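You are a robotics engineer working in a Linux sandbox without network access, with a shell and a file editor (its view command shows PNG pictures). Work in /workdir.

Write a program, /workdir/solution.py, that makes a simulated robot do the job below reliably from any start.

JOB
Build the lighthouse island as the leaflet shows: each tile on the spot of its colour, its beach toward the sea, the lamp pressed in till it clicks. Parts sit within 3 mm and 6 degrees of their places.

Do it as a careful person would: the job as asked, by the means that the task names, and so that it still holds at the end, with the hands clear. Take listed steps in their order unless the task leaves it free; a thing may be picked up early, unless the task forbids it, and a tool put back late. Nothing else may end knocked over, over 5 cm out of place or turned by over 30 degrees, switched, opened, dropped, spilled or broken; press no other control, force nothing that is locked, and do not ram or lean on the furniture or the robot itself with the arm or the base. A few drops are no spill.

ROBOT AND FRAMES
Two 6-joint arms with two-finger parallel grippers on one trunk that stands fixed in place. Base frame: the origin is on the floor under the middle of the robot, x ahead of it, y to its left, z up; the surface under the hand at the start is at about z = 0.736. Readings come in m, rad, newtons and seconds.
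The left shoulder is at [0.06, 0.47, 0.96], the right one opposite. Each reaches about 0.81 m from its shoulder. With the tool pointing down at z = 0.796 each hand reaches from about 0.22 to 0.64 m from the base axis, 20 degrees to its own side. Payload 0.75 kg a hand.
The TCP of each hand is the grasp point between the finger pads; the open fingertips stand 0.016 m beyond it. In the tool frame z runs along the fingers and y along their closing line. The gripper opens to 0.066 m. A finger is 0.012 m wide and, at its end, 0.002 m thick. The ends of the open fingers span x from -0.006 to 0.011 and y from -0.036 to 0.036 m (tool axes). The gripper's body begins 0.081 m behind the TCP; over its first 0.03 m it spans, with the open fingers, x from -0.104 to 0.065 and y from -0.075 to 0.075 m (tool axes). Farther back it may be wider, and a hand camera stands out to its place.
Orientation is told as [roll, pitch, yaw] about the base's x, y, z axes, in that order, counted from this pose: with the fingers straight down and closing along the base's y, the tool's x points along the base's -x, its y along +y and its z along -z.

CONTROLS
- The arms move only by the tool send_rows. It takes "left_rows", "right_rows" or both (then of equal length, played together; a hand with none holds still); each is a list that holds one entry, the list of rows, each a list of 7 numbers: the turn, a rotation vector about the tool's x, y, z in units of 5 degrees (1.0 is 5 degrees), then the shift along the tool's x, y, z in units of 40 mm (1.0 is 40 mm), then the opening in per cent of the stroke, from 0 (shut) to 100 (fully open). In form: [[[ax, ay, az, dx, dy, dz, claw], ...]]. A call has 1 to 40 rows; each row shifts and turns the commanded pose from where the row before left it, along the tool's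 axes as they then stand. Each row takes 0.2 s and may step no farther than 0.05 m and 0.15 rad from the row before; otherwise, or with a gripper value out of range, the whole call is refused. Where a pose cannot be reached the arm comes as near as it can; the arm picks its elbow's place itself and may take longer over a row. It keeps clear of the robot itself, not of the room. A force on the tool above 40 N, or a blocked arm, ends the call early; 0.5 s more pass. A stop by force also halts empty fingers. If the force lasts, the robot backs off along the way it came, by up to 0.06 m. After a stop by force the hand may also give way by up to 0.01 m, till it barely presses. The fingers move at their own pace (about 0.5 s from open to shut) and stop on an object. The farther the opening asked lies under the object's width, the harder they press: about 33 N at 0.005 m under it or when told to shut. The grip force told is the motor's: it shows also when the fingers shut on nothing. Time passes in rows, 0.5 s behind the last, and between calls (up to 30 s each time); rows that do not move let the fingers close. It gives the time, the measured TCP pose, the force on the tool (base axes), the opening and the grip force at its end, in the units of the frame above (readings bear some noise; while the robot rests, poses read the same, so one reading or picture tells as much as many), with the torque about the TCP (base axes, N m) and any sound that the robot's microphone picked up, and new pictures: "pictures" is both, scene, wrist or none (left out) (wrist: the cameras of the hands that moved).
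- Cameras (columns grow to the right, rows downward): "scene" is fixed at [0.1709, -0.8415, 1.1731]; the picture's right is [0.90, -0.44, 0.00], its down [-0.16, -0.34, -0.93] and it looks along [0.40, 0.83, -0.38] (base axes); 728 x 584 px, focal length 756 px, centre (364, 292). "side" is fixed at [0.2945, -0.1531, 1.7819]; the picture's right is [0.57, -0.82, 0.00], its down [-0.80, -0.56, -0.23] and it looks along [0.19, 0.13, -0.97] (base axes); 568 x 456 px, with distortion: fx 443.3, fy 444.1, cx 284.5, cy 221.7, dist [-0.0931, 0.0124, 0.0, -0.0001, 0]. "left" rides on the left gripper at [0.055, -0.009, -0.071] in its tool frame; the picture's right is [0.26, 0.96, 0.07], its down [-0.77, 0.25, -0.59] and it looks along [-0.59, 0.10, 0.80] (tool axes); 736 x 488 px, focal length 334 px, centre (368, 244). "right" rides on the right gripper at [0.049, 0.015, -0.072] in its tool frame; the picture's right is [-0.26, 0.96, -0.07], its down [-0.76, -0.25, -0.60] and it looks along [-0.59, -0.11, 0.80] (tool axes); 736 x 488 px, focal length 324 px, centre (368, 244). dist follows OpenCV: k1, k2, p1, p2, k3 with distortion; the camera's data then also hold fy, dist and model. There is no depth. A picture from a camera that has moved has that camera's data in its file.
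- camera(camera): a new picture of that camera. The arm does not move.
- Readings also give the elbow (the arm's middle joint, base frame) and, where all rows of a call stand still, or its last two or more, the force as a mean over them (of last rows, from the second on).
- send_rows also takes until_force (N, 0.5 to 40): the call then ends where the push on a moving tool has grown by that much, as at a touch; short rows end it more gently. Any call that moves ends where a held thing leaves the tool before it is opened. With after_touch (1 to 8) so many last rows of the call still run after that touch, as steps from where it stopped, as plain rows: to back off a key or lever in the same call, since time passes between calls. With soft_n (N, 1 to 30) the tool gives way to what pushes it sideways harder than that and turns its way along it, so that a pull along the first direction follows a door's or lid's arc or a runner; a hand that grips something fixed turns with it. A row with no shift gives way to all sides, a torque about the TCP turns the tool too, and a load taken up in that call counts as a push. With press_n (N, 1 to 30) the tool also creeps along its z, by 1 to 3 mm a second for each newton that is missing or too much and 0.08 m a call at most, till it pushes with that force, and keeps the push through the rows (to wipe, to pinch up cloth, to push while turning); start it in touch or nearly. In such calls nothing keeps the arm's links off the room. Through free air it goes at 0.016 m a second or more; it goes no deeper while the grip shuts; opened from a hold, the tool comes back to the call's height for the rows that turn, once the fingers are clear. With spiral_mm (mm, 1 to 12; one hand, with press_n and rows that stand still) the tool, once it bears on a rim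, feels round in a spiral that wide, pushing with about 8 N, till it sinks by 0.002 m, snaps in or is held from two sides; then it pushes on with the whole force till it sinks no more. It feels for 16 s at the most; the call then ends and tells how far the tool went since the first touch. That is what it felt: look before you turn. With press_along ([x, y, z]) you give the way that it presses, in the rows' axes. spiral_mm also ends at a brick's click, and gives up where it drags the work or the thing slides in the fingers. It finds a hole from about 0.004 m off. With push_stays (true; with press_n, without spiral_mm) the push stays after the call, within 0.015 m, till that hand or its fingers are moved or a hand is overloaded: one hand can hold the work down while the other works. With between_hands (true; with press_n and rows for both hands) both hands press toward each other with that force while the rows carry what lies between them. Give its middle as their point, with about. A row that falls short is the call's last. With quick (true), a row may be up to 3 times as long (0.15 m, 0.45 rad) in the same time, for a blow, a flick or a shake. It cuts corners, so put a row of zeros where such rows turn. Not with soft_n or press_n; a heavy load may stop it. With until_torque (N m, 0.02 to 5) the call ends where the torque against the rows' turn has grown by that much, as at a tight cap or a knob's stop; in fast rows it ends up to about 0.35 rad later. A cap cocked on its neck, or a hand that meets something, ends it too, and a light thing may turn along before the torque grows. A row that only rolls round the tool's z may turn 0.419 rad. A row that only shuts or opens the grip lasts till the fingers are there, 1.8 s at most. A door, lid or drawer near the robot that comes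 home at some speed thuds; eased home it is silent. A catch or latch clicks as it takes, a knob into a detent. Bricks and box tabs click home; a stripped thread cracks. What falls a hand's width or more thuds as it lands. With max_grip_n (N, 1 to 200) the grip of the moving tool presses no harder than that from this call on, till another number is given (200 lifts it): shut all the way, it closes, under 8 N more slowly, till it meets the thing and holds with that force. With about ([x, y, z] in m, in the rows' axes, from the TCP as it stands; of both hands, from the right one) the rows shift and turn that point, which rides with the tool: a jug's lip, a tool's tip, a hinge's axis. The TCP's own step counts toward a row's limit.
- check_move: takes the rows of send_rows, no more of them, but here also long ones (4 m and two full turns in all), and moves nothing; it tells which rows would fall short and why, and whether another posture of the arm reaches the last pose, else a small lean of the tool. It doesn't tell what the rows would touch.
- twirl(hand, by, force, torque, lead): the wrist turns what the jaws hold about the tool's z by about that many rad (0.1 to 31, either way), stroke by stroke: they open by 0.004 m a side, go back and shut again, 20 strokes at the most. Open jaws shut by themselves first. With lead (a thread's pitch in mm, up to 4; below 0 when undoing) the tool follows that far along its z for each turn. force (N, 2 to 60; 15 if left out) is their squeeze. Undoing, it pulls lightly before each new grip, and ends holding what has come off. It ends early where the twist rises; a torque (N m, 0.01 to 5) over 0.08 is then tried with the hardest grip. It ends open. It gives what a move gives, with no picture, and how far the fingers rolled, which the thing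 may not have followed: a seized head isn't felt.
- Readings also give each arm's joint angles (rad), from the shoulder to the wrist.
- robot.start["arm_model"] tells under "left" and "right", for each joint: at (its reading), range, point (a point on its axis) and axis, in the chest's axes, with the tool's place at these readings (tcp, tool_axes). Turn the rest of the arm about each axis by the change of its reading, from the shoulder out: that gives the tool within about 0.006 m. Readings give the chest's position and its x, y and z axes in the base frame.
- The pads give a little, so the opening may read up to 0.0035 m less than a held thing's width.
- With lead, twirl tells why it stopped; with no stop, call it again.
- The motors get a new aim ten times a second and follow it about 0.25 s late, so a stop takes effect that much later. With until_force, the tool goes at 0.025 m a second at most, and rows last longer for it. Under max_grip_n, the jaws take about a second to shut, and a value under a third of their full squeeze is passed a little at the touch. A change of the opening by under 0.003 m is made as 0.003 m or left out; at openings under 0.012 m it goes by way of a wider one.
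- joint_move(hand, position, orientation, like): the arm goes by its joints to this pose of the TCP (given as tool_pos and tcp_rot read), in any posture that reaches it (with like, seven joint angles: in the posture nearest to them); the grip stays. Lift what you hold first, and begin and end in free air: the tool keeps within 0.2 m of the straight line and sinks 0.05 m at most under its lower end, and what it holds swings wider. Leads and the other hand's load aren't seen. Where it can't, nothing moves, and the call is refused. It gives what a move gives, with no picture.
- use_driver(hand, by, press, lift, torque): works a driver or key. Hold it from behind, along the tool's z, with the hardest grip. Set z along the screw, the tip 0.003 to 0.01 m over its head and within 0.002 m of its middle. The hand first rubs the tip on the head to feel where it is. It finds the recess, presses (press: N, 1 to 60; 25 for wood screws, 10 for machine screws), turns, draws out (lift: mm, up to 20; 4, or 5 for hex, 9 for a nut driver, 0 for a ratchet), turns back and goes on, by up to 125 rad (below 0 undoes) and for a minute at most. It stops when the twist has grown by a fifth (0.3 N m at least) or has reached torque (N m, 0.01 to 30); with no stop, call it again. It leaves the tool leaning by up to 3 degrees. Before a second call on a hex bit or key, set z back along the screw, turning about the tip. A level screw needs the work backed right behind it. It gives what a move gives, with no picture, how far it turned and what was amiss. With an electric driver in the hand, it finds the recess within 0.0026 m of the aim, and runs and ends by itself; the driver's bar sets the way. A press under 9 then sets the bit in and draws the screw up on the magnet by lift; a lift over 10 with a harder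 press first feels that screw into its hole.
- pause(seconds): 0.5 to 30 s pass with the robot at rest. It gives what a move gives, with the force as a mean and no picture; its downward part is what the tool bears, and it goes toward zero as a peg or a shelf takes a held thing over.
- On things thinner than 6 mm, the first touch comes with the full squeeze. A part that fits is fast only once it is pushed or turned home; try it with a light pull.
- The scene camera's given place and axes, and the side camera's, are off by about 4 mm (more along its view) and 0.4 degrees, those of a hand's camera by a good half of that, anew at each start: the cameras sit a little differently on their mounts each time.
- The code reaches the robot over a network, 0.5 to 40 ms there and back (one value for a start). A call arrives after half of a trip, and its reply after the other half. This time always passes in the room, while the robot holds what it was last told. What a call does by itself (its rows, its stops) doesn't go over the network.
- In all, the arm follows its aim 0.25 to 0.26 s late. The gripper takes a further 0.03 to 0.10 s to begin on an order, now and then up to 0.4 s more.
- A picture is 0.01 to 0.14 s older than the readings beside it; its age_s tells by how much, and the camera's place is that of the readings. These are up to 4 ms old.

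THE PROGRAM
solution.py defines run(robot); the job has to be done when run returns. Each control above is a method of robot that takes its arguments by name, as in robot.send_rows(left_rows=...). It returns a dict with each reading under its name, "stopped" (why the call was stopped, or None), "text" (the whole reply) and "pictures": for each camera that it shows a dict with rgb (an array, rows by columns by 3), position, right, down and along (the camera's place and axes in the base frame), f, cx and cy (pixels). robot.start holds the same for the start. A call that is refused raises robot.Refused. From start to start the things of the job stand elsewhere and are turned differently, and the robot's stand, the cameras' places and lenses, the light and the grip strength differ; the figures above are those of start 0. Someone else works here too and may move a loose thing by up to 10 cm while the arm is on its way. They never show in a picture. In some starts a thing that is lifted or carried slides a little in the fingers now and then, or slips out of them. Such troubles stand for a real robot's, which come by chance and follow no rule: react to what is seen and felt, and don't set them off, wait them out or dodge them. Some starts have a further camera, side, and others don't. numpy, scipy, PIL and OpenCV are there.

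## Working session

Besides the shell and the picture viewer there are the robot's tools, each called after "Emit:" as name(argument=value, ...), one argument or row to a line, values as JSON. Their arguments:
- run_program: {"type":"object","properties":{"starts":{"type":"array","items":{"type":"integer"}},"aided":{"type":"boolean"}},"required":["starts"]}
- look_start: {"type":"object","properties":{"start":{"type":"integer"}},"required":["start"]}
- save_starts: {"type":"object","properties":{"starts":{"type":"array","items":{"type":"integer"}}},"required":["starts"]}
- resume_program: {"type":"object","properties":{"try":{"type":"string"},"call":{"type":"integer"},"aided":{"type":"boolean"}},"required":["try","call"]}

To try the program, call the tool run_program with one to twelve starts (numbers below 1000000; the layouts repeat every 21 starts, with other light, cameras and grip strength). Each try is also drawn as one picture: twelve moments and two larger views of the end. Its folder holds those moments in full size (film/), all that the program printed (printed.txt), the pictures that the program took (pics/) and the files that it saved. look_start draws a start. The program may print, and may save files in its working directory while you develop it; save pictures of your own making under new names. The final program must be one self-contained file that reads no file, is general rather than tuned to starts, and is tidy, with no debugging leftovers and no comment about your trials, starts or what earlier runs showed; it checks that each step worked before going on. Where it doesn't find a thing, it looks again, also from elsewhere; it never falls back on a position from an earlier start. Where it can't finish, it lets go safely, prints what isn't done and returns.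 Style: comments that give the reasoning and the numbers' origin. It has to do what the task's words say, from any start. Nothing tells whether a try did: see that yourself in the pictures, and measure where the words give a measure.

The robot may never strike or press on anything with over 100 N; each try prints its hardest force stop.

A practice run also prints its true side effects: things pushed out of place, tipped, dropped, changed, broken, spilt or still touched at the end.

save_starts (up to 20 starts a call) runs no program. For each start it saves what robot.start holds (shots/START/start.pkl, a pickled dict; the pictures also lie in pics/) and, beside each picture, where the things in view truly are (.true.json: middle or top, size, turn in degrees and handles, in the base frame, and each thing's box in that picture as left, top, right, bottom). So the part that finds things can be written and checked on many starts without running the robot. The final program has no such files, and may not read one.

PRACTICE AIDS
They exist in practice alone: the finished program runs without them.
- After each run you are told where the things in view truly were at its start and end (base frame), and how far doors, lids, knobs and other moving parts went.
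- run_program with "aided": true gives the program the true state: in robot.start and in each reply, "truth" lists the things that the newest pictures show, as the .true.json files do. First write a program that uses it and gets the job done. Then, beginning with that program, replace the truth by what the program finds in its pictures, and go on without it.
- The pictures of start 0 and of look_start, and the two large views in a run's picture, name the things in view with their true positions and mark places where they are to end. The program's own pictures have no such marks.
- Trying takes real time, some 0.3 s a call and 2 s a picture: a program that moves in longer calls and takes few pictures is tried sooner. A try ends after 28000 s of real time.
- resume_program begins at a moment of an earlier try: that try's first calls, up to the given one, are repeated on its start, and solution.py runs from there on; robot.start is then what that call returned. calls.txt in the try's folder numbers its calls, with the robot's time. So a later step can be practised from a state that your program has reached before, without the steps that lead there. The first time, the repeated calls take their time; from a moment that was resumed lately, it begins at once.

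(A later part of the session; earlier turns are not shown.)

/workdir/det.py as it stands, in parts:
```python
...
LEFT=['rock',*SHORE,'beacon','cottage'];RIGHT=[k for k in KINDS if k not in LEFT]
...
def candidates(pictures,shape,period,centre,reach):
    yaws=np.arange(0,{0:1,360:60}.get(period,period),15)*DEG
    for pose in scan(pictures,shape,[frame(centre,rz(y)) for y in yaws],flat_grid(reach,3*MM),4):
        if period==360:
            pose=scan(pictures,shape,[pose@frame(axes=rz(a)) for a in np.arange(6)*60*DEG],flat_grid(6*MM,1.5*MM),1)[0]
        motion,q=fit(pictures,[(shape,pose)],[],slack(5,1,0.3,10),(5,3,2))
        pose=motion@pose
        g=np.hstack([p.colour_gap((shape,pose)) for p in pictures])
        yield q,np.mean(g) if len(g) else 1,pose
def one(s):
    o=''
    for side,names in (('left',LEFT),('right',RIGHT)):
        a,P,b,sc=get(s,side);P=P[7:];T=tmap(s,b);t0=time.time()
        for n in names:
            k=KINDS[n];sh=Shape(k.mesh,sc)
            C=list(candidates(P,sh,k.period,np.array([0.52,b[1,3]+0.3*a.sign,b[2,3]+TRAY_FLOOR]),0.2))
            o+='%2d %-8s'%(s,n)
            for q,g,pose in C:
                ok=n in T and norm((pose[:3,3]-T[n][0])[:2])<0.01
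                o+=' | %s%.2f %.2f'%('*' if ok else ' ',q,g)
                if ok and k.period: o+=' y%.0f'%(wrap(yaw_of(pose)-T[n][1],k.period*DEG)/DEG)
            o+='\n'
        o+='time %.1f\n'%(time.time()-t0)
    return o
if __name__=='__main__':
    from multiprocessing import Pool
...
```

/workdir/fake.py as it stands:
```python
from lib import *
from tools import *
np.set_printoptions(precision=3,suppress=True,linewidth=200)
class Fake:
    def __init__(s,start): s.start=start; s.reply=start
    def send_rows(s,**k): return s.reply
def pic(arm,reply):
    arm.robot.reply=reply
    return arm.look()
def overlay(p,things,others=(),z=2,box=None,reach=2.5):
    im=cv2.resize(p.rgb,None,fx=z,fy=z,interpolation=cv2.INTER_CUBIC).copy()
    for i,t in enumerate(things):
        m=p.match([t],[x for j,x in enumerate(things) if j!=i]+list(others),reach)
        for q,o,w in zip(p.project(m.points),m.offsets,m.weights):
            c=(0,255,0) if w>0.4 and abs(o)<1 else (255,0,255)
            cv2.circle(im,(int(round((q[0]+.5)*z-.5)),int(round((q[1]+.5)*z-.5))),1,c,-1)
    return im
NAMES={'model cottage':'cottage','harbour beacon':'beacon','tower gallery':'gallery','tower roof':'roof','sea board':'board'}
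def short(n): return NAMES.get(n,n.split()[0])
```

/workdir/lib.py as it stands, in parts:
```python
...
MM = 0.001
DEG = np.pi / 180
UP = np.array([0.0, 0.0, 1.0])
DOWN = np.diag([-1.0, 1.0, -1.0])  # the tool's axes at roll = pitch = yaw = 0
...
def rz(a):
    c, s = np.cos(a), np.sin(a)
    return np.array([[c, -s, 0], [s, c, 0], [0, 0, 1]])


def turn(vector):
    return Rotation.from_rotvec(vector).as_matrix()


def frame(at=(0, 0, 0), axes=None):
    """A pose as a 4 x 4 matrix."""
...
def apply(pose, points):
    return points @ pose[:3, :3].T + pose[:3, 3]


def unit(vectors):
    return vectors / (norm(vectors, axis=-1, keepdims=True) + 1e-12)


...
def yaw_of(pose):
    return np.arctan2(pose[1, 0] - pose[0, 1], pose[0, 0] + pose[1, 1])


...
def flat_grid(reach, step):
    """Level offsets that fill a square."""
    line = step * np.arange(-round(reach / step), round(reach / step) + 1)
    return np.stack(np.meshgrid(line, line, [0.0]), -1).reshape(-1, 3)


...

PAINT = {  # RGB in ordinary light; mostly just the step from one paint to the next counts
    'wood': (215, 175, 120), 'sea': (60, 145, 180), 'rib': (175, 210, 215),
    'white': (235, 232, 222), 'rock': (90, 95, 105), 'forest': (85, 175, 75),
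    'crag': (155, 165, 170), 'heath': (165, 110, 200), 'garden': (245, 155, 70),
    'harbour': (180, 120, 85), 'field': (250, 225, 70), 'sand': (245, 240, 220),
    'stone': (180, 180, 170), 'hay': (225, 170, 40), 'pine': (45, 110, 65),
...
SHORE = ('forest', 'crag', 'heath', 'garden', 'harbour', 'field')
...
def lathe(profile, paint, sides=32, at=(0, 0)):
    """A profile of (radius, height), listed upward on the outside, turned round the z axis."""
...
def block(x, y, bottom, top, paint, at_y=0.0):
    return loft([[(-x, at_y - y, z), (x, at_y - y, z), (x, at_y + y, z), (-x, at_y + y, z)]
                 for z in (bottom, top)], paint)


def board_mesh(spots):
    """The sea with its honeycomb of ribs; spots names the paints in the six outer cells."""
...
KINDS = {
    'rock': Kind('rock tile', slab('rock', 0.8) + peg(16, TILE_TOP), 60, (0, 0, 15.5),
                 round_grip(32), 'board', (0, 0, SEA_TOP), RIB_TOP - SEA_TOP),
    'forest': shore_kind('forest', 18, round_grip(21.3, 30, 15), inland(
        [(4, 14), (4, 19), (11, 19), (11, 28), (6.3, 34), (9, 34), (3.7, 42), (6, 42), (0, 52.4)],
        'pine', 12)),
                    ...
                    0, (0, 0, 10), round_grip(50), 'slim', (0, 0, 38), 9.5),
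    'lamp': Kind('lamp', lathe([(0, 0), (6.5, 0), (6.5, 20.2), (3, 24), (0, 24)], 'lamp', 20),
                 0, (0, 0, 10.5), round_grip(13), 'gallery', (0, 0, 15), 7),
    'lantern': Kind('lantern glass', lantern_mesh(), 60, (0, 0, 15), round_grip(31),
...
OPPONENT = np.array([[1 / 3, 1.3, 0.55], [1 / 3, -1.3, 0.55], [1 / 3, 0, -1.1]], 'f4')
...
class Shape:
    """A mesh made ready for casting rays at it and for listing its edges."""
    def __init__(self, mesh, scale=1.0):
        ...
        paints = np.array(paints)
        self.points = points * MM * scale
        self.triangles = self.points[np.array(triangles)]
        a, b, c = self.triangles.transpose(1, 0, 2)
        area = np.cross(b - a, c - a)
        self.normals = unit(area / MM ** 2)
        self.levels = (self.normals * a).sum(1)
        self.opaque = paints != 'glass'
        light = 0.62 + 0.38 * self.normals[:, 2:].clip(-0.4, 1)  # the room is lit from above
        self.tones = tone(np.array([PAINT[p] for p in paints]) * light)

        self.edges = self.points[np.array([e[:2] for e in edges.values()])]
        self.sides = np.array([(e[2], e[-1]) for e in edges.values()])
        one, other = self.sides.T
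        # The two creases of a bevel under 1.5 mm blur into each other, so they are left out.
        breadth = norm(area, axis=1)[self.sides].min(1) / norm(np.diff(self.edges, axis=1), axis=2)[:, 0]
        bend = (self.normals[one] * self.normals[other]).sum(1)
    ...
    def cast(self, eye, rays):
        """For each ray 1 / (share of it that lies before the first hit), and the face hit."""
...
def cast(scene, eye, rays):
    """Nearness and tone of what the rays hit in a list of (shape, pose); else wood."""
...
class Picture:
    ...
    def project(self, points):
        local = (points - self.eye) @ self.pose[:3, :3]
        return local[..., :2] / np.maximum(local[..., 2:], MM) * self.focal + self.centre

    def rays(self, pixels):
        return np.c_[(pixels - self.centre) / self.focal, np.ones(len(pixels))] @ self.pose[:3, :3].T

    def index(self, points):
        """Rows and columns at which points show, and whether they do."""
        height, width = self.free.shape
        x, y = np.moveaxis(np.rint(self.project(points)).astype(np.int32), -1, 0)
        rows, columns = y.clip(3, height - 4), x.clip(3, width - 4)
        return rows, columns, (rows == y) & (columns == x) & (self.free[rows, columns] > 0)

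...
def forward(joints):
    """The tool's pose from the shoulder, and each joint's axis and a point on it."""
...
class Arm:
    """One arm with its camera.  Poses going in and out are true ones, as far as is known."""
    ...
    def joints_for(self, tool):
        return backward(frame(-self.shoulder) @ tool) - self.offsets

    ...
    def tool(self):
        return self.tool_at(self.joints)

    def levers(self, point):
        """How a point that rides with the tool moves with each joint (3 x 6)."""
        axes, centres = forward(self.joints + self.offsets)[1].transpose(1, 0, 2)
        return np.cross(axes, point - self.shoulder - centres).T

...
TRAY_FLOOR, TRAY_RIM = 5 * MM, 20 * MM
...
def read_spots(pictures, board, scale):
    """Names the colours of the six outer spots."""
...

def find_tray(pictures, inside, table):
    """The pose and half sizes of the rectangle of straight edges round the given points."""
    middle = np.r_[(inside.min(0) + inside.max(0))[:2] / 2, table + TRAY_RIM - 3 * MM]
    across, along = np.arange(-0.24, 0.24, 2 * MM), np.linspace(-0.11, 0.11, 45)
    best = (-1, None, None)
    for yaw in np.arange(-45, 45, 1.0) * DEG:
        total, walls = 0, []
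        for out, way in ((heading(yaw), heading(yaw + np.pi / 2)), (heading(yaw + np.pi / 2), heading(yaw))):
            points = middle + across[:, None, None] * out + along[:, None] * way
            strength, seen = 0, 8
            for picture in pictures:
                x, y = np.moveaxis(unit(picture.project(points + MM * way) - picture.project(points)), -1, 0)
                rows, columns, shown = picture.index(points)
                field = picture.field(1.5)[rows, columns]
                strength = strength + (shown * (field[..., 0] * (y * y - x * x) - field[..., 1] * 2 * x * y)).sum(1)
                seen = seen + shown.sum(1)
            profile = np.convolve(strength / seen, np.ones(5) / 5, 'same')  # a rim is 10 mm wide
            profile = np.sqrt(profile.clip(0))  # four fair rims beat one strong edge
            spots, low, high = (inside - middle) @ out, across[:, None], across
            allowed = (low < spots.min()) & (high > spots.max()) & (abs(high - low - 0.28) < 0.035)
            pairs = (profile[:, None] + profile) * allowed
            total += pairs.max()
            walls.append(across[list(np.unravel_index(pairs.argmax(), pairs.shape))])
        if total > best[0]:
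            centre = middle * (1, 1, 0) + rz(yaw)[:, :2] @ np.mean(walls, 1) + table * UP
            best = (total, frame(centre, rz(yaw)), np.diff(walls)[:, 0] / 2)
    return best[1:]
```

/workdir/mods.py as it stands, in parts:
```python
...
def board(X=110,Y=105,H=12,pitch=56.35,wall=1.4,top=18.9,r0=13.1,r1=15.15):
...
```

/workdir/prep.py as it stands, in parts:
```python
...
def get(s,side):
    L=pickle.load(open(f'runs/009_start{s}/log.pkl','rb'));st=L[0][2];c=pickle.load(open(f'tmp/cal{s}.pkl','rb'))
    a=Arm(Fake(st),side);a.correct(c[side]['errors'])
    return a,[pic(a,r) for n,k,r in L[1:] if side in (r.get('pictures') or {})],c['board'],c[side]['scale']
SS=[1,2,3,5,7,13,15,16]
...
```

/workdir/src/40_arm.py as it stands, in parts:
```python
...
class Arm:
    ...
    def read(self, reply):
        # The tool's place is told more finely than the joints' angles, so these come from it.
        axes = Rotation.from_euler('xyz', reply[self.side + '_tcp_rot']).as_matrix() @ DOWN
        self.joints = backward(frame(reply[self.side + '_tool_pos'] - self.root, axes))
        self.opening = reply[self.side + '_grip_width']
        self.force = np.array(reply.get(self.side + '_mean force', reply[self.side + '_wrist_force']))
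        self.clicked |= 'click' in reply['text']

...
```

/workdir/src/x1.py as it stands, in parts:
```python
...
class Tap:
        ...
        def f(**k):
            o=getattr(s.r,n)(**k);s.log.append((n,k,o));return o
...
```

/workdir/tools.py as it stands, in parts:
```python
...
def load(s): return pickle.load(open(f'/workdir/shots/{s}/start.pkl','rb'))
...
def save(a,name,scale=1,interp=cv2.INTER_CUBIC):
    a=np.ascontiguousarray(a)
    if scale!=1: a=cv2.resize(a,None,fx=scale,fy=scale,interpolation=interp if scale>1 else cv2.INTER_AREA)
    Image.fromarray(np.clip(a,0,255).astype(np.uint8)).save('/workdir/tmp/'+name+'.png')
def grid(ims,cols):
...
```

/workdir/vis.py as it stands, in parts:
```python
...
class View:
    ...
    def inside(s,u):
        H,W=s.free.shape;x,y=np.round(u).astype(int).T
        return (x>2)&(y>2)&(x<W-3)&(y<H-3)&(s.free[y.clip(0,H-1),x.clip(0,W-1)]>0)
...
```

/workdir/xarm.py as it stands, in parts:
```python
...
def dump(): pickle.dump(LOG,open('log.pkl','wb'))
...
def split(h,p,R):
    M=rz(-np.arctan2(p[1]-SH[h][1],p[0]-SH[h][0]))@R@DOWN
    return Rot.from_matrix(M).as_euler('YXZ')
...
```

```bash
cd /workdir && export OMP_NUM_THREADS=1 && python - <<'E'
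s=open('det.py').read()
s=s.replace("np.arange(6)*60*DEG],flat_grid(6*MM,1.5*MM)","np.arange(0,360,12)*DEG],flat_grid(8*MM,2*MM)")
s=s.replace("    o=''\n","    o='';F={}\n").replace("            o+='%2d","            F[n]=max(C,key=lambda c:c[0]-.5*c[1])[2]\n            o+='%2d").replace("    return o\n","    pickle.dump(F,open(f'tmp/found{s}.pkl','wb'))\n    return o\n")
open('det.py','w').write(s)
E
time python det.py 1 2 3 5 7 13 15 16 > tmp/det.txt; cat > marg.py <<'E'
import re,collections
D=collections.defaultdict(list)
for l in open('tmp/det.txt'):
    if 'time' in l: continue
    h,*c=l.split('|');s,n=h.split()
    v=[('*' in x,*map(float,x.replace('*','').split()[:2]),x) for x in c]
    if n=='lamp': v[0]=(True,*v[0][1:])
    t=max([(q-.5*g,x) for ok,q,g,x in v if ok] or [(-9,'')]);f=max(q-.5*g for ok,q,g,x in v if not ok)
    y=re.search(r'y(-?\d+)',t[1])
    D[n].append('%5.2f/%5.2f%s'%(t[0],f,'!' if y and abs(int(y[1]))>3 else ' '))
for n in D: print('%-8s'%n,*D[n])
E
python marg.py; cat > paints.py <<'E'
from det import *
import collections
rows=[]
ims=[]
for s in SS:
    F=pickle.load(open(f'tmp/found{s}.pkl','rb'))
    for side,names in (('left',LEFT),('right',RIGHT)):
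        a,P,b,sc=get(s,side)
        items=[(KINDS[n].mesh,F[n],P[7:]) for n in names]+[(board_mesh(read_spots(P[:7],b,sc)),b,P[:7])]+[(block(20,20,-1,0,'wood'),frame(F[names[-1]][:3,3]+(.03,.03,0)),P[7:])]
        for mesh,pose,PP in items:
            sh=Shape(mesh,sc);paints=np.array([p for f,p in mesh for _ in range(len(f)-2)])
            for p in PP:
                c=p.project(apply(pose,sh.middle));r=sh.size*p.focal/norm(pose[:3,3]-p.eye)*1.3
                px=c+flat_grid(r,r/25)[:,:2];rays=p.rays(px)
                near,face=sh.cast((p.eye-pose[:3,3])@pose[:3,:3],rays@pose[:3,:3])
                R,C,ok=p.index(p.eye+rays);ok&=near>0
                for pa in set(paints[face[ok]]):
                    for lo,hi in ((-1,.3),(.3,.9),(.9,1.1)):
                        m=ok&(paints[face]==pa)&(sh.normals[face,2]>lo)&(sh.normals[face,2]<hi)
                        if m.sum()>25: rows.append(((s,side),pa+('_b' if pose is b and pa not in('sea','rib') else ''),hi,np.median(p.tones[R[m],C[m]],0)))
        if side=='right':
            for n in ('lamp','lantern'):
                p=P[7];c=(p.project(F[n][:3,3]+UP*.012)*5).astype(int);im=overlay(p,[(Shape(KINDS[n].mesh,sc),F[n])],z=5);ims.append(im[max(c[1]-150,0):c[1]+150,max(0,c[0]-130):c[0]+130])
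save(grid(ims,6),'a')
cast_={}
for it in range(5):
    G=collections.defaultdict(list)
    for cam,pa,hi,t in rows: G[pa,hi].append(t-cast_.get(cam,0))
    M={k:np.median(v,0) for k,v in G.items()}
    H=collections.defaultdict(list)
    for cam,pa,hi,t in rows: H[cam].append(t-M[pa,hi])
    cast_={k:np.median(v,0) for k,v in H.items()}
print(np.std(list(cast_.values()),0))
for pa in sorted({k[0] for k in M}):
    print(pa,PAINT.get(pa),*['%s:%s sd%.2f'%(hi,(np.exp(M[pa,hi]@inv(OPPONENT))-25).round().astype(int),norm(np.std(G[pa,hi],0)[1:])) for hi in (1.1,.9,.3) if (pa,hi) in M])
E
python paints.py
```

```text
rock      0.42/-0.00   0.64/ 0.05   0.57/ 0.05   0.60/ 0.07   0.67/-0.05   0.56/ 0.07   0.62/-0.00   0.53/ 0.08 
forest    0.24/-0.20   0.38/-0.17   0.33/-0.08   0.49/-0.07   0.38/-0.20   0.42/-0.14   0.42/-0.10   0.48/-0.11 
crag      0.38/ 0.14   0.41/ 0.08   0.60/ 0.23   0.62/ 0.17   0.42/ 0.10   0.48/ 0.23   0.49/ 0.10   0.62/ 0.18 
heath     0.51/-0.04   0.40/-0.02   0.49/ 0.03   0.54/ 0.04   0.51/-0.07   0.51/-0.03   0.47/ 0.12   0.65/ 0.12 
garden    0.41/ 0.19   0.51/ 0.16   0.31/ 0.14   0.61/ 0.06   0.59/ 0.25   0.42/ 0.26   0.58/ 0.19   0.37/ 0.20 
harbour   0.57/ 0.01   0.49/ 0.21   0.54/ 0.27   0.68/ 0.05   0.62/ 0.20   0.65/ 0.18   0.56/ 0.17   0.66/ 0.31 
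field     0.28/-0.21   0.35/ 0.15   0.25/ 0.05   0.46/ 0.28   0.46/ 0.18   0.40/ 0.12   0.34/ 0.13   0.40/ 0.10 
beacon    0.26/-0.38   0.21/-0.35   0.40/-0.35   0.37/-0.23   0.23/-0.42   0.40/-0.24   0.10/-0.19   0.21/-0.17 
cottage   0.41/-0.24   0.39/-0.39   0.44/ 0.00   0.49/-0.22   0.43/-0.25   0.46/-0.27   0.49/-0.02   0.49/-0.40 
wide      0.36/-0.05   0.62/ 0.02   0.50/ 0.04   0.40/ 0.00   0.40/ 0.01   0.44/-0.02   0.56/-0.05   0.52/ 0.01 
red       0.35/-0.12   0.48/-0.19   0.45/-0.14   0.45/-0.30   0.51/-0.36   0.51/-0.33   0.56/-0.23   0.52/-0.14 
slim      0.43/-0.04   0.55/ 0.08   0.49/ 0.06   0.35/ 0.06   0.45/ 0.04   0.48/ 0.03   0.59/ 0.04   0.53/ 0.09 
gallery   0.44/-0.15   0.64/-0.17   0.53/-0.24   0.35/-0.20   0.49/-0.22   0.55/-0.21   0.63/-0.21   0.55/-0.17 
lamp      0.10/-0.35   0.08/-0.44   0.02/-0.30   0.08/-0.29   0.06/-0.53   0.18/-0.28  -0.01/-0.36   0.05/-0.36 
lantern   0.27/ 0.02   0.42/ 0.12   0.27/ 0.04   0.24/ 0.08   0.29/ 0.05   0.32/ 0.21   0.41/ 0.00   0.40/ 0.14 
roof      0.49/-0.07   0.60/-0.14   0.55/-0.12   0.33/-0.02   0.56/ 0.10   0.50/-0.05   0.63/-0.11   0.56/-0.15 
[0.054 0.057 0.041]
beacon (35, 185, 100) 0.9:[ 67 157  90] sd0.11 0.3:[ 62 129  70] sd0.11
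black (60, 63, 66) 1.1:[80 77 75] sd0.03 0.9:[59 55 49] sd0.02 0.3:[64 57 42] sd0.14
brass (225, 190, 70) 1.1:[199 167 100] sd0.28 0.9:[154 129  69] sd0.19 0.3:[53 41 17] sd0.13
crag (155, 165, 170) 1.1:[170 171 171] sd0.01 0.9:[164 160 151] sd0.03 0.3:[106  99  90] sd0.06
field (250, 225, 70) 1.1:[235 220 105] sd0.08 0.9:[210 191  92] sd0.10 0.3:[152 127  50] sd0.11
forest (85, 175, 75) 1.1:[101 157  89] sd0.05 0.9:[105 142  84] sd0.11 0.3:[58 79 40] sd0.09
frost (195, 205, 195) 1.1:[169 158 132] sd0.04
garden (245, 155, 70) 1.1:[236 171  97] sd0.09 0.9:[206 143  80] sd0.09 0.3:[118  70  31] sd0.11
harbour (180, 120, 85) 1.1:[164 123  91] sd0.03 0.9:[142 107  78] sd0.05 0.3:[94 66 45] sd0.05
hay (225, 170, 40) 1.1:[225 184  80] sd0.07 0.9:[200 157  62] sd0.09 0.3:[156 118  43] sd0.11
heath (165, 110, 200) 1.1:[164 123 177] sd0.03 0.9:[152 115 149] sd0.07 0.3:[103  73  95] sd0.06
lamp (255, 235, 40) 1.1:[240 236 134] sd0.26 0.9:[239 225 105] sd0.26 0.3:[163 125  39] sd0.19
pine (45, 110, 65) 0.9:[59 87 61] sd0.06 0.3:[48 72 47] sd0.07
red (225, 65, 60) 1.1:[195  81  69] sd0.12 0.9:[212  79  68] sd0.14 0.3:[139  50  37] sd0.19
rib (175, 210, 215) 1.1:[190 212 217] sd0.05 0.3:[ 89 110 117] sd0.05
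rock (90, 95, 105) 1.1:[94 93 95] sd0.01 0.9:[89 86 85] sd0.05 0.3:[58 53 48] sd0.05
sand (245, 240, 220) 1.1:[239 238 222] sd0.07
sea (60, 145, 180) 1.1:[ 87 143 175] sd0.11 0.3:[50 69 76] sd0.12
slate (115, 122, 130) 1.1:[139 140 144] sd0.01 0.3:[78 77 78] sd0.04
stone (180, 180, 170) 1.1:[194 186 172] sd0.01 0.9:[172 163 150] sd0.03 0.3:[107  98  86] sd0.11
white (235, 232, 222) 1.1:[233 229 219] sd0.03 0.3:[174 157 135] sd0.05
white_b None 1.1:[211 217 216] sd0.17
wood (215, 175, 120) 1.1:[213 179 127] sd0.07 0.3:[203 165 114] sd0.05
real	1m42.367s
user	3m6.199s
sys	0m15.013s
```

View /workdir/tmp/a.png

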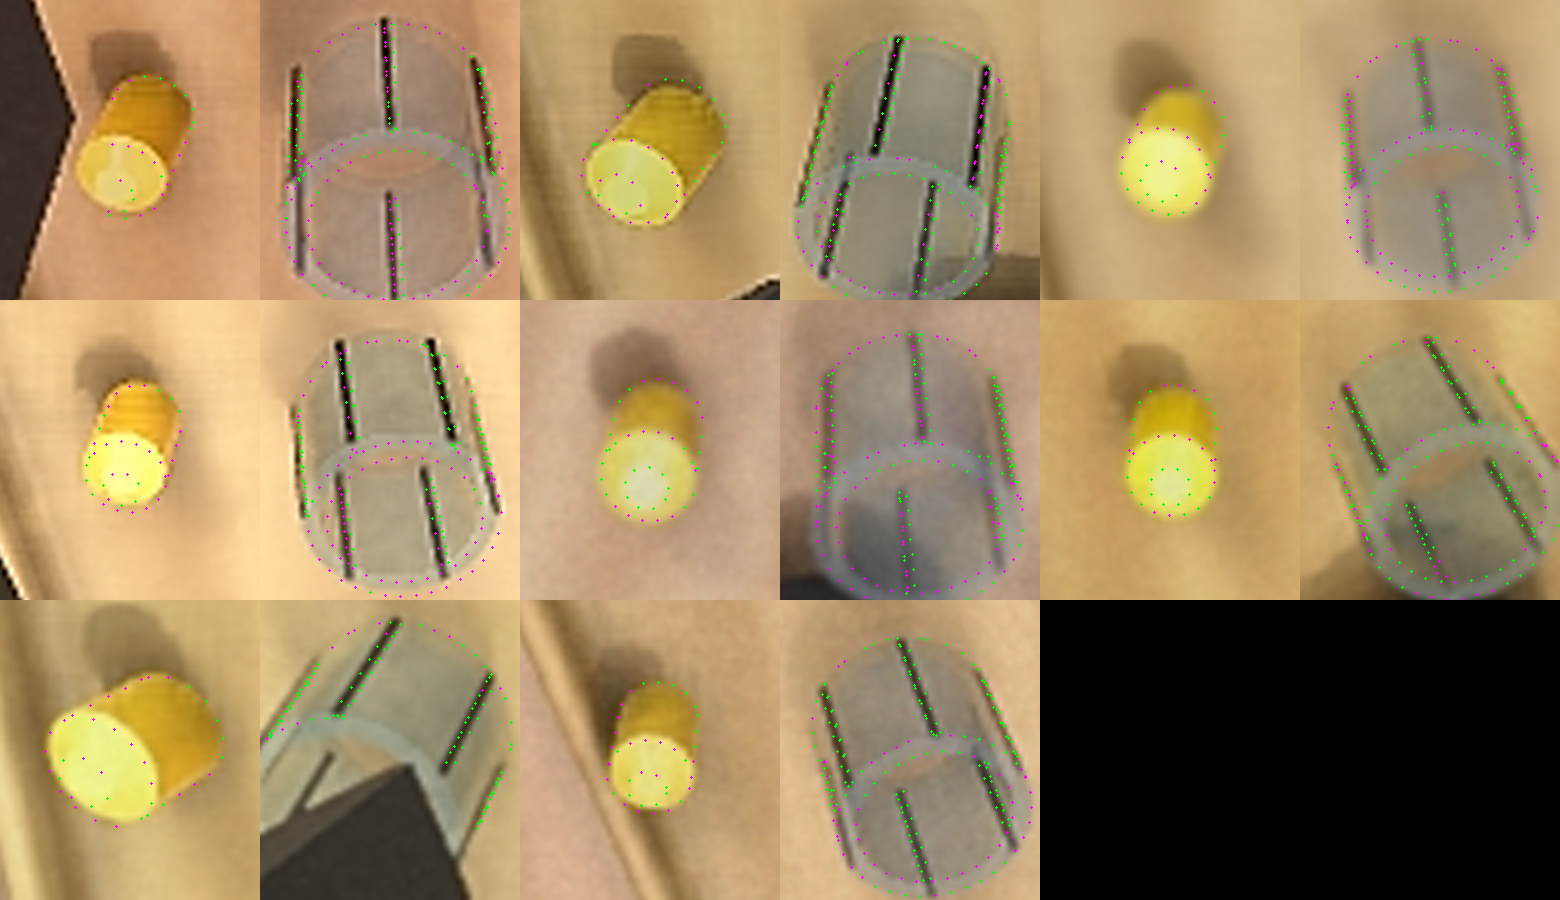

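```bash
cd /workdir && export OMP_NUM_THREADS=1 && python - <<'E'
s=open('src/20_models.py').read()
a=s.index("PAINT = {");b=s.index("SHORE =")
s=s[:a]+"""PAINT = {  # RGB of a face that looks up; mostly just the step from one paint to the next counts
    'wood': (213, 179, 127), 'sea': (87, 143, 175), 'rib': (190, 212, 217),
    'white': (240, 236, 226), 'rock': (94, 93, 95), 'forest': (101, 157, 89),
    'crag': (170, 171, 171), 'heath': (164, 123, 177), 'garden': (230, 160, 90),
    'harbour': (164, 123, 91), 'field': (235, 220, 105), 'sand': (239, 238, 222),
    'stone': (194, 186, 172), 'hay': (225, 184, 75), 'pine': (68, 105, 75),
    'slate': (135, 138, 144), 'red': (218, 84, 72), 'beacon': (85, 200, 120),
    'black': (80, 77, 75), 'brass': (205, 175, 100), 'lamp': (255, 225, 70),
    'glow': (250, 240, 120), 'frost': (169, 158, 132), 'glass': (169, 158, 132),
    'finger': (50, 48, 45)}
SIDE_LIGHT = np.array([0.62, 0.57, 0.52])  # upright faces get less light, tinted by the table
"""+s[b:]
s=s.replace("""lathe([(0, 0), (6.5, 0), (6.5, 20.2), (3, 24), (0, 24)], 'lamp', 20),
""","""lathe([(0, 0), (6.5, 0), (6.5, 20.2)], 'lamp', 20)
                 + lathe([(6.5, 20.2), (3, 24), (0, 24)], 'glow', 20),
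""")
open('src/20_models.py','w').write(s)
s=open('src/30_vision.py').read()
s=s.replace("light = 0.62 + 0.38 * self.normals[:, 2:].clip(-0.4, 1)  # the room is lit from above","light = SIDE_LIGHT + (1 - SIDE_LIGHT) * self.normals[:, 2:].clip(-0.4, 1)")
open('src/30_vision.py','w').write(s)
E
cat src/[1-5]*.py > lib.py; python det.py 1 2 3 5 7 13 15 16 > tmp/det.txt; python marg.py; cat > t2.py <<'E'
from det import *
ims=[]
for s in SS:
    F=pickle.load(open(f'tmp/found{s}.pkl','rb'));TT={}
    for side,names in (('left',LEFT),('right',RIGHT)):
        a,P,b,sc=get(s,side);t0=time.time()
        T,h=TT[side]=find_tray(P[7:],np.array([F[n][:3,3] for n in names]),b[2,3])
        print(s,side,T[:2,3],'%.1f'%(yaw_of(T)/DEG),h*2,'%.1f'%(time.time()-t0),np.array([F[n][2,3]-b[2,3] for n in names]).round(4)*1e3)
        p=P[10];im=p.rgb.copy()
        c=apply(T,np.array([[x*h[0],y*h[1],TRAY_RIM] for x,y in ((1,1),(1,-1),(-1,-1),(-1,1))]))
        cv2.polylines(im,[p.project(c).astype(np.int32)],True,(255,0,255),1);ims.append(im[:420])
    pickle.dump(TT,open(f'tmp/trays{s}.pkl','wb'))
save(grid(ims,4),'a',0.6)
E
python t2.py
```

```text
rock      0.49/ 0.00   0.70/ 0.08   0.56/-0.02   0.64/ 0.07   0.76/-0.01   0.66/ 0.08   0.71/-0.05   0.59/ 0.03 
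forest    0.40/ 0.00   0.53/ 0.04   0.45/ 0.11   0.57/ 0.10   0.55/ 0.02   0.58/ 0.05   0.61/-0.07   0.65/ 0.08 
crag      0.43/ 0.25   0.51/ 0.17   0.58/ 0.29   0.60/ 0.27   0.47/ 0.18   0.54/ 0.34   0.54/ 0.20   0.65/ 0.25 
heath     0.61/ 0.08   0.49/ 0.15   0.56/ 0.08   0.64/ 0.10   0.59/ 0.05   0.65/ 0.07   0.60/ 0.20   0.73/ 0.19 
garden    0.49/ 0.30   0.55/-0.08   0.43/ 0.24   0.66/ 0.06   0.61/ 0.35   0.46/ 0.35   0.61/ 0.30   0.48/ 0.30 
harbour   0.64/ 0.06   0.57/ 0.22   0.60/ 0.31   0.76/ 0.12   0.67/ 0.18   0.73/ 0.21   0.62/ 0.17   0.74/ 0.34 
field     0.42/-0.09   0.43/ 0.27   0.39/ 0.21   0.52/ 0.36   0.51/ 0.25   0.49/ 0.21   0.45/ 0.23   0.53/ 0.23 
beacon    0.58/-0.16   0.58/-0.20   0.64/-0.07   0.58/-0.08   0.55/-0.12   0.63/ 0.07   0.47/ 0.20   0.51/ 0.01 
cottage   0.49/-0.15   0.47/ 0.01   0.51/ 0.09   0.58/-0.34   0.49/-0.14   0.51/-0.19   0.56/ 0.07   0.53/-0.17 
wide      0.45/-0.09   0.65/ 0.07   0.54/ 0.07   0.47/-0.11   0.45/ 0.12   0.51/ 0.02   0.61/ 0.04   0.56/ 0.07 
red       0.39/-0.07   0.60/-0.13   0.54/-0.06   0.53/-0.22   0.59/-0.02   0.59/-0.24   0.68/-0.15   0.63/-0.06 
slim      0.51/-0.08   0.56/ 0.10   0.54/-0.02   0.44/-0.01   0.52/ 0.07   0.55/ 0.07   0.63/ 0.06   0.60/ 0.14 
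gallery   0.54/-0.15   0.70/-0.18   0.59/-0.24   0.45/-0.22   0.55/-0.23   0.64/-0.24   0.71/-0.07   0.65/-0.20 
lamp      0.38/-0.12   0.49/-0.23   0.40/-0.12   0.36/-0.08   0.39/-0.20   0.38/-0.09   0.33/-0.12   0.36/-0.10 
lantern   0.44/ 0.04   0.54/ 0.14   0.40/ 0.04   0.42/ 0.08   0.36/ 0.01   0.45/ 0.29   0.58/ 0.04   0.57/ 0.06 
roof      0.56/-0.07   0.68/-0.05   0.68/-0.05   0.36/-0.05   0.61/ 0.12   0.58/-0.02   0.77/-0.04   0.76/-0.07 
1 left [0.526 0.284] 1.0 [0.28  0.282] 1.4 [4.6 4.7 5.4 5.5 4.  5.1 5.  5.4 4.7]
1 right [ 0.568 -0.344] 13.0 [0.286 0.288] 1.4 [5.1 5.1 5.2 5.  5.  4.9 5. ]
2 left [0.576 0.274] -5.0 [0.304 0.304] 1.4 [4.8 5.3 4.6 4.6 4.7 4.1 5.2 4.1 5.3]
2 right [ 0.522 -0.342] 3.0 [0.264 0.266] 1.4 [4.9 5.1 5.3 5.2 5.  5.1 5.1]
3 left [0.522 0.336] 5.0 [0.272 0.276] 1.3 [4.6 4.7 4.8 4.6 4.7 4.7 4.9 5.  4.4]
3 right [ 0.598 -0.253] 6.0 [0.29  0.314] 1.3 [6.2 5.6 5.9 6.2 4.9 5.8 5. ]
5 left [0.513 0.27 ] 14.0 [0.28 0.28] 1.3 [4.4 4.4 4.7 4.4 5.2 4.6 4.9 4.4 4.6]
5 right [ 0.596 -0.325] 10.0 [0.294 0.294] 1.4 [6.2 3.9 5.6 4.9 4.6 4.6 3.6]
7 left [0.491 0.241] 3.0 [0.292 0.312] 1.3 [5.7 5.3 5.9 5.7 5.4 5.4 5.6 5.4 5.5]
7 right [ 0.577 -0.345] -13.0 [0.266 0.26 ] 1.3 [8.2 7.4 7.8 7.2 5.6 6.5 6.8]
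13 left [0.549 0.265] -6.0 [0.292 0.314] 1.3 [5.5 5.3 5.2 5.2 4.8 5.7 5.6 5.1 5.3]
13 right [ 0.591 -0.295] 4.0 [0.258 0.286] 1.3 [5.1 5.4 4.5 4.3 4.3 4.8 4.4]
15 left [0.582 0.261] -14.0 [0.296 0.294] 1.3 [7.  6.9 6.1 7.4 7.2 7.1 6.8 4.9 7.1]
15 right [ 0.491 -0.315] -11.0 [0.282 0.284] 1.2 [5.7 5.6 6.  5.3 4.6 4.9 5.5]
16 left [0.506 0.214] -9.0 [0.274 0.274] 1.3 [5.8 5.2 5.7 5.9 5.4 5.7 5.4 5.1 5.4]
16 right [ 0.601 -0.365] 11.0 [0.258 0.308] 1.3 [5.  5.3 5.1 4.8 4.5 4.8 5.1]
```

View /workdir/tmp/a.png

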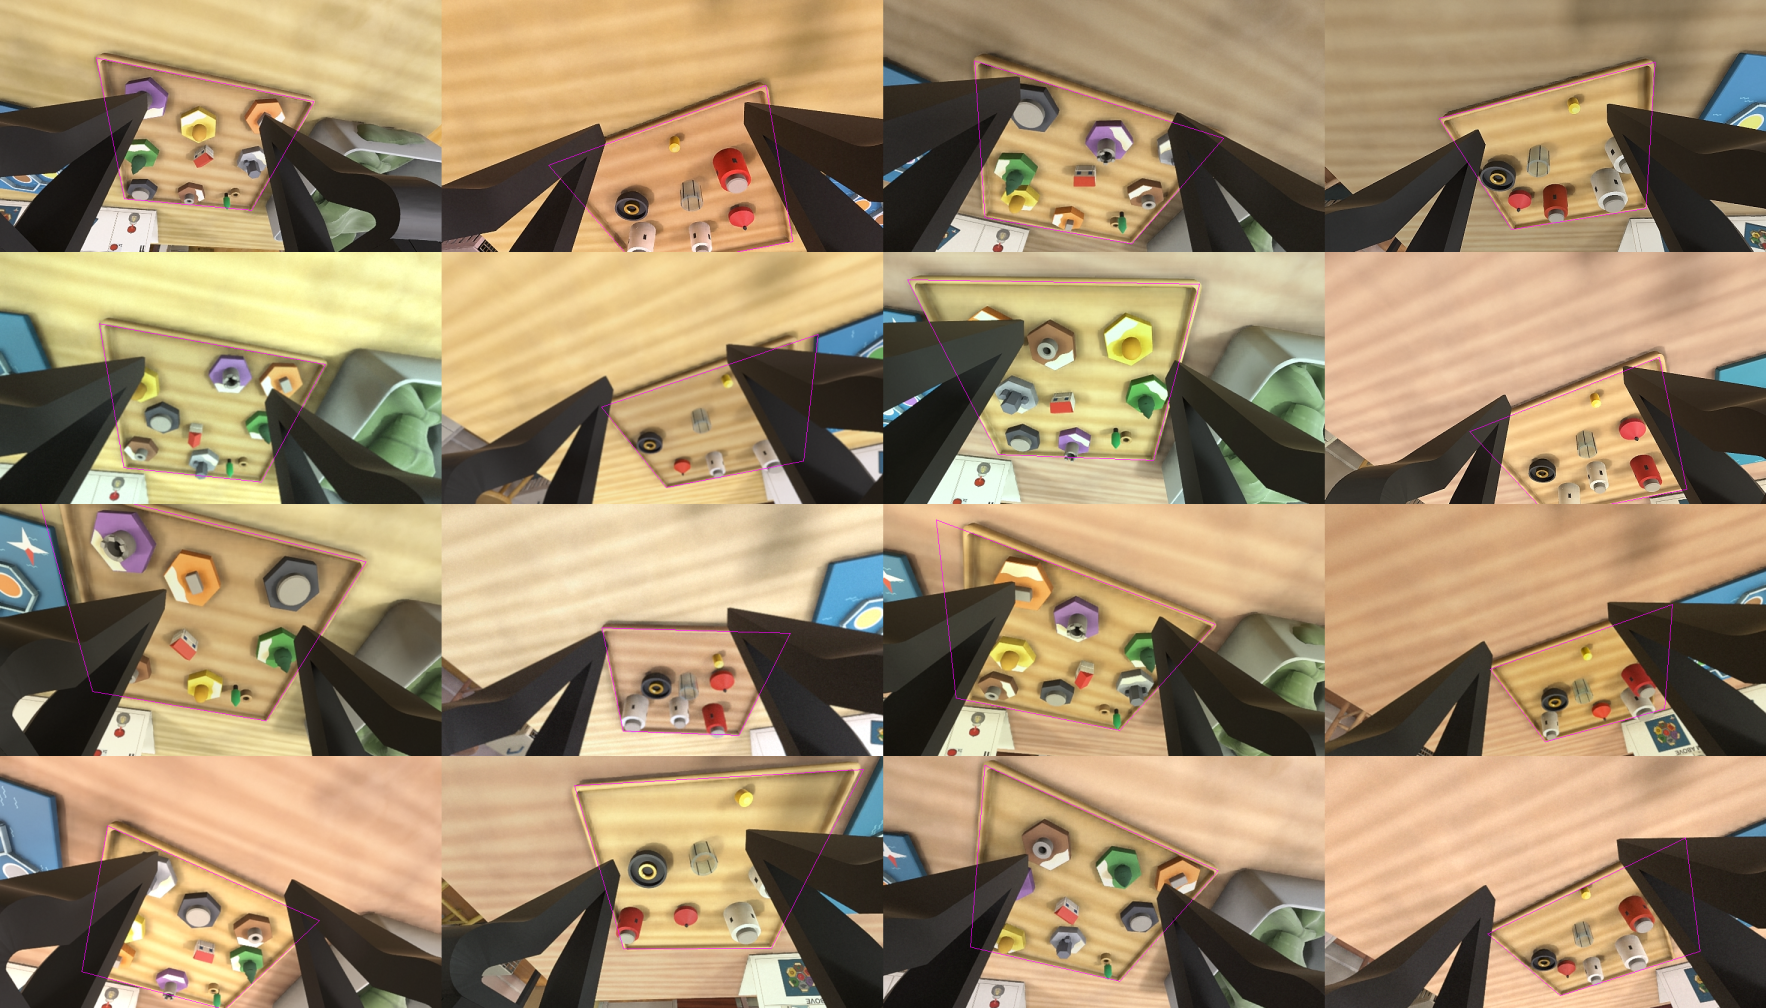

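```bash
cd /workdir && export OMP_NUM_THREADS=1 && python - <<'E'
s=open('src/50_survey.py').read()
a=s.index("def find_tray")
s=s[:a]+'''def find_tray(pictures, inside, board):
    """The pose and half size of the square of straight edges round the given points."""
    step, sizes = 2 * MM, np.arange(125, 158)  # a tray is 0.28 m wide, give or take a tenth
    middle = np.r_[(inside.min(0) + inside.max(0))[:2] / 2, board[1][2, 3]]
    across, along = np.arange(-0.26, 0.26, step), np.linspace(-0.11, 0.11, 45)
    low = np.arange(len(across) - sizes[-1])[:, None]
    best = (-1, None, None)
    for yaw in np.arange(-45, 45, 1.0) * DEG:
        pairs = []
        for out, way in (rz(yaw).T[[0, 1]], rz(yaw).T[[1, 0]]):
            points = middle + (TRAY_RIM - 3 * MM) * UP + across[:, None, None] * out + along[:, None] * way
            beside = (abs(apply(inv(board[1]), points)) > board[0].points.max(0) + 8 * MM).any(2)
            strength, seen = 0, 25  # a line barely in view can't score high
            for picture in pictures:
                x, y = np.moveaxis(unit(picture.project(points + MM * way) - picture.project(points)), -1, 0)
                rows, columns, shown = picture.index(points)
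                field = picture.field(1.5)[rows, columns, :2] * (shown & beside)[..., None]
                strength = strength + (field[..., 0] * (y * y - x * x) - field[..., 1] * 2 * x * y).sum(1)
                seen = seen + shown.sum(1)
            profile = np.convolve(strength / seen, np.ones(5) / 5, 'same')  # a rim is 10 mm wide
            profile = np.sqrt(profile.clip(0))  # four fair rims beat one strong edge
            spots = (inside - middle) @ out
            pairs.append((profile[low] + profile[low + sizes])
                         * (across[low] < spots.min()) * (across[low + sizes] > spots.max()))
        totals = np.max(pairs, 1).sum(0)
        if totals.max() > best[0]:
            half = sizes[totals.argmax()] * step / 2
            corner = across[np.argmax(pairs, 1)[:, totals.argmax()]]
            best = (totals.max(), frame(middle + rz(yaw)[:, :2] @ (corner + half), rz(yaw)), half)
    return best[1:]


'''
open('src/50_survey.py','w').write(s)
E
cat src/[1-5]*.py > lib.py; cat > t2.py <<'E'
from det import *
ims=[]
for s in SS:
    F=pickle.load(open(f'tmp/found{s}.pkl','rb'));TT={}
    G=flat_grid(.55,.002)+(.5,-.03,0);n=int(len(G)**.5);acc=np.zeros((n*n,3));w=np.zeros(n*n)
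    for side,names in (('left',LEFT),('right',RIGHT)):
        a,P,b,sc=get(s,side);t0=time.time()
        T,h=TT[side]=find_tray(P,np.array([F[n][:3,3] for n in names]),(Shape(board_mesh(SHORE),sc),b))
        print(s,side,T[:2,3],'%.1f'%(yaw_of(T)/DEG),h*2,'%.1f'%(time.time()-t0))
        G[:,2]=b[2,3]+.017
        for p in P:
            R,C,ok=p.index(G);k=ok/norm(G-p.eye,axis=1)**12;acc+=p.rgb[R,C]*k[:,None];w+=k
    im=(acc/(w[:,None]+1e-9)).reshape(n,n,3).astype(np.uint8)
    for T,h in TT.values():
        c=apply(T,np.array([[x*h,y*h,0] for x,y in ((1,1),(1,-1),(-1,-1),(-1,1))]))
        cv2.polylines(im,[np.rint((c-G[0])[:,:2]/.002).astype(np.int32)],True,(255,0,255),1)
    ims.append(im.transpose(1,0,2)[::-1,::-1][130:400])
    pickle.dump(TT,open(f'tmp/trays{s}.pkl','wb'))
save(grid(ims,2),'a',1.3)
E
python t2.py | xargs -d'\n' -n4; python - <<'E'
from prep import *
np.set_printoptions(precision=2)
for s in SS[:4]:
  L=pickle.load(open(f'runs/009_start{s}/log.pkl','rb'))
  for side in ('left','right'):
    a=Arm(Fake(L[0][2]),side);X=[];Y=[]
    for i,(n,k,r) in enumerate(L):
        if n=='joint_move' and k['hand']==side: cmd=frame(k['position'],Rotation.from_euler('xyz',k['orientation']).as_matrix()@DOWN)
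        if n=='send_rows' and side+'_rows' in k:
            for row in k[side+'_rows'][0]: cmd=cmd@frame(np.array(row[3:6])*.04,turn(np.array(row[:3])*5*DEG))
            a.read(r);X.append(a.joints_for(cmd)-a.joints)
            Y.append(a.levers(a.tool[:3,3]).T@a.force+forward(a.joints)[1][:,0]@r[side+'_moment'])
    X=np.array(X);Y=np.array(Y)
    F=[np.polyfit(Y[:,j],X[:,j],1) for j in range(6)]
    print(s,side,'K',np.array([-1/f[0] for f in F]).round(),'lead0',np.array([f[1]*1e3 for f in F]).round(1),'corr',np.array([np.corrcoef(X[:,j],Y[:,j])[0,1] for j in range(6)]),(np.percentile(X,[85,15],axis=0)*1e3).round().astype(int).tolist())
E
```

```text
1 left [0.526 0.283] 1.0 0.28400000000000003 3.8 1 right [ 0.569 -0.343] 13.0 0.28800000000000003 3.7 2 left [0.575 0.273] -5.0 0.306 3.6 2 right [ 0.521 -0.34 ] 3.0 0.266 3.7
3 left [0.519 0.334] 5.0 0.278 3.8 3 right [ 0.596 -0.265] 6.0 0.296 3.8 5 left [0.514 0.27 ] 14.0 0.28200000000000003 3.5 5 right [ 0.598 -0.323] 10.0 0.298 3.7
7 left [0.492 0.249] 4.0 0.294 3.5 7 right [ 0.574 -0.345] -13.0 0.264 3.6 13 left [0.551 0.274] -7.0 0.294 3.4 13 right [ 0.59  -0.305] 4.0 0.262 3.6
15 left [0.58  0.261] -14.0 0.296 3.3 15 right [ 0.493 -0.313] -11.0 0.28400000000000003 3.3 16 left [0.505 0.212] -10.0 0.274 3.1 16 right [ 0.604 -0.387] 11.0 0.26 3.2
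1 left K [ 939. -104.  410.  -44. -612.  -27.] lead0 [  1.7 -31.8  -7.8  -0.6   0.2   1.8] corr [-0.15  0.37 -0.81  0.55  0.53  0.12] [[5, -5, 0, 5, 6, 10], [-3, -50, -17, -7, -6, -7]]
1 right K [ 631. -164.  280. -600. -465.   13.] lead0 [  0.1 -18.6  -9.6  -1.3   2.5   0.5] corr [-0.39  0.29 -0.86  0.07  0.68 -0.47] [[3, -1, -1, 2, 10, 5], [-3, -43, -24, -5, 0, -5]]
2 left K [ 323. -172.  338.  -57. -589.   12.] lead0 [  2.2 -26.7  -5.9   0.1  -0.4   1.1] corr [-0.28  0.28 -0.87  0.51  0.77 -0.45] [[6, -5, 3, 5, 2, 5], [-3, -45, -14, -4, -5, -5]]
2 right K [ 468. -139.  225. -230. -449.  -18.] lead0 [  0.1 -18.8  -7.3   0.5   2.6   1. ] corr [-0.46  0.37 -0.83  0.21  0.61  0.3 ] [[3, 0, 1, 3, 9, 5], [-2, -41, -23, -2, -2, -8]]
3 left K [ 512.  -65.  351. 9088. -501.  151.] lead0 [  1.1 -37.3  -5.5   0.4  -2.6   0.9] corr [-0.53  0.83 -0.85 -0.    0.72 -0.05] [[4, -6, 7, 6, 5, 4], [-3, -44, -19, -3, -10, -4]]
3 right K [ 544. -192.  328.   50. -671.   41.] lead0 [  1.  -20.3  -7.6  -0.6   0.9  -0.8] corr [-0.43  0.23 -0.79 -0.68  0.57 -0.14] [[3, -3, -1, 2, 4, 5], [-2, -44, -15, -3, -3, -7]]
5 left K [-5721.  -103.   301.   -46.  -746.   -33.] lead0 [  1.7 -28.4  -9.4  -0.5   2.3   3.1] corr [ 0.02  0.58 -0.87  0.46  0.46  0.21] [[5, -5, 1, 6, 9, 9], [-2, -43, -20, -7, -7, -4]]
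5 right K [  338.  -148.   337.   -51. -1480.   -17.] lead0 [  0.4 -25.7  -6.3  -2.5   0.5   2.4] corr [-0.46  0.32 -0.89  0.36  0.33  0.26] [[3, -2, 2, 2, 5, 7], [-3, -45, -18, -7, -3, -5]]
```

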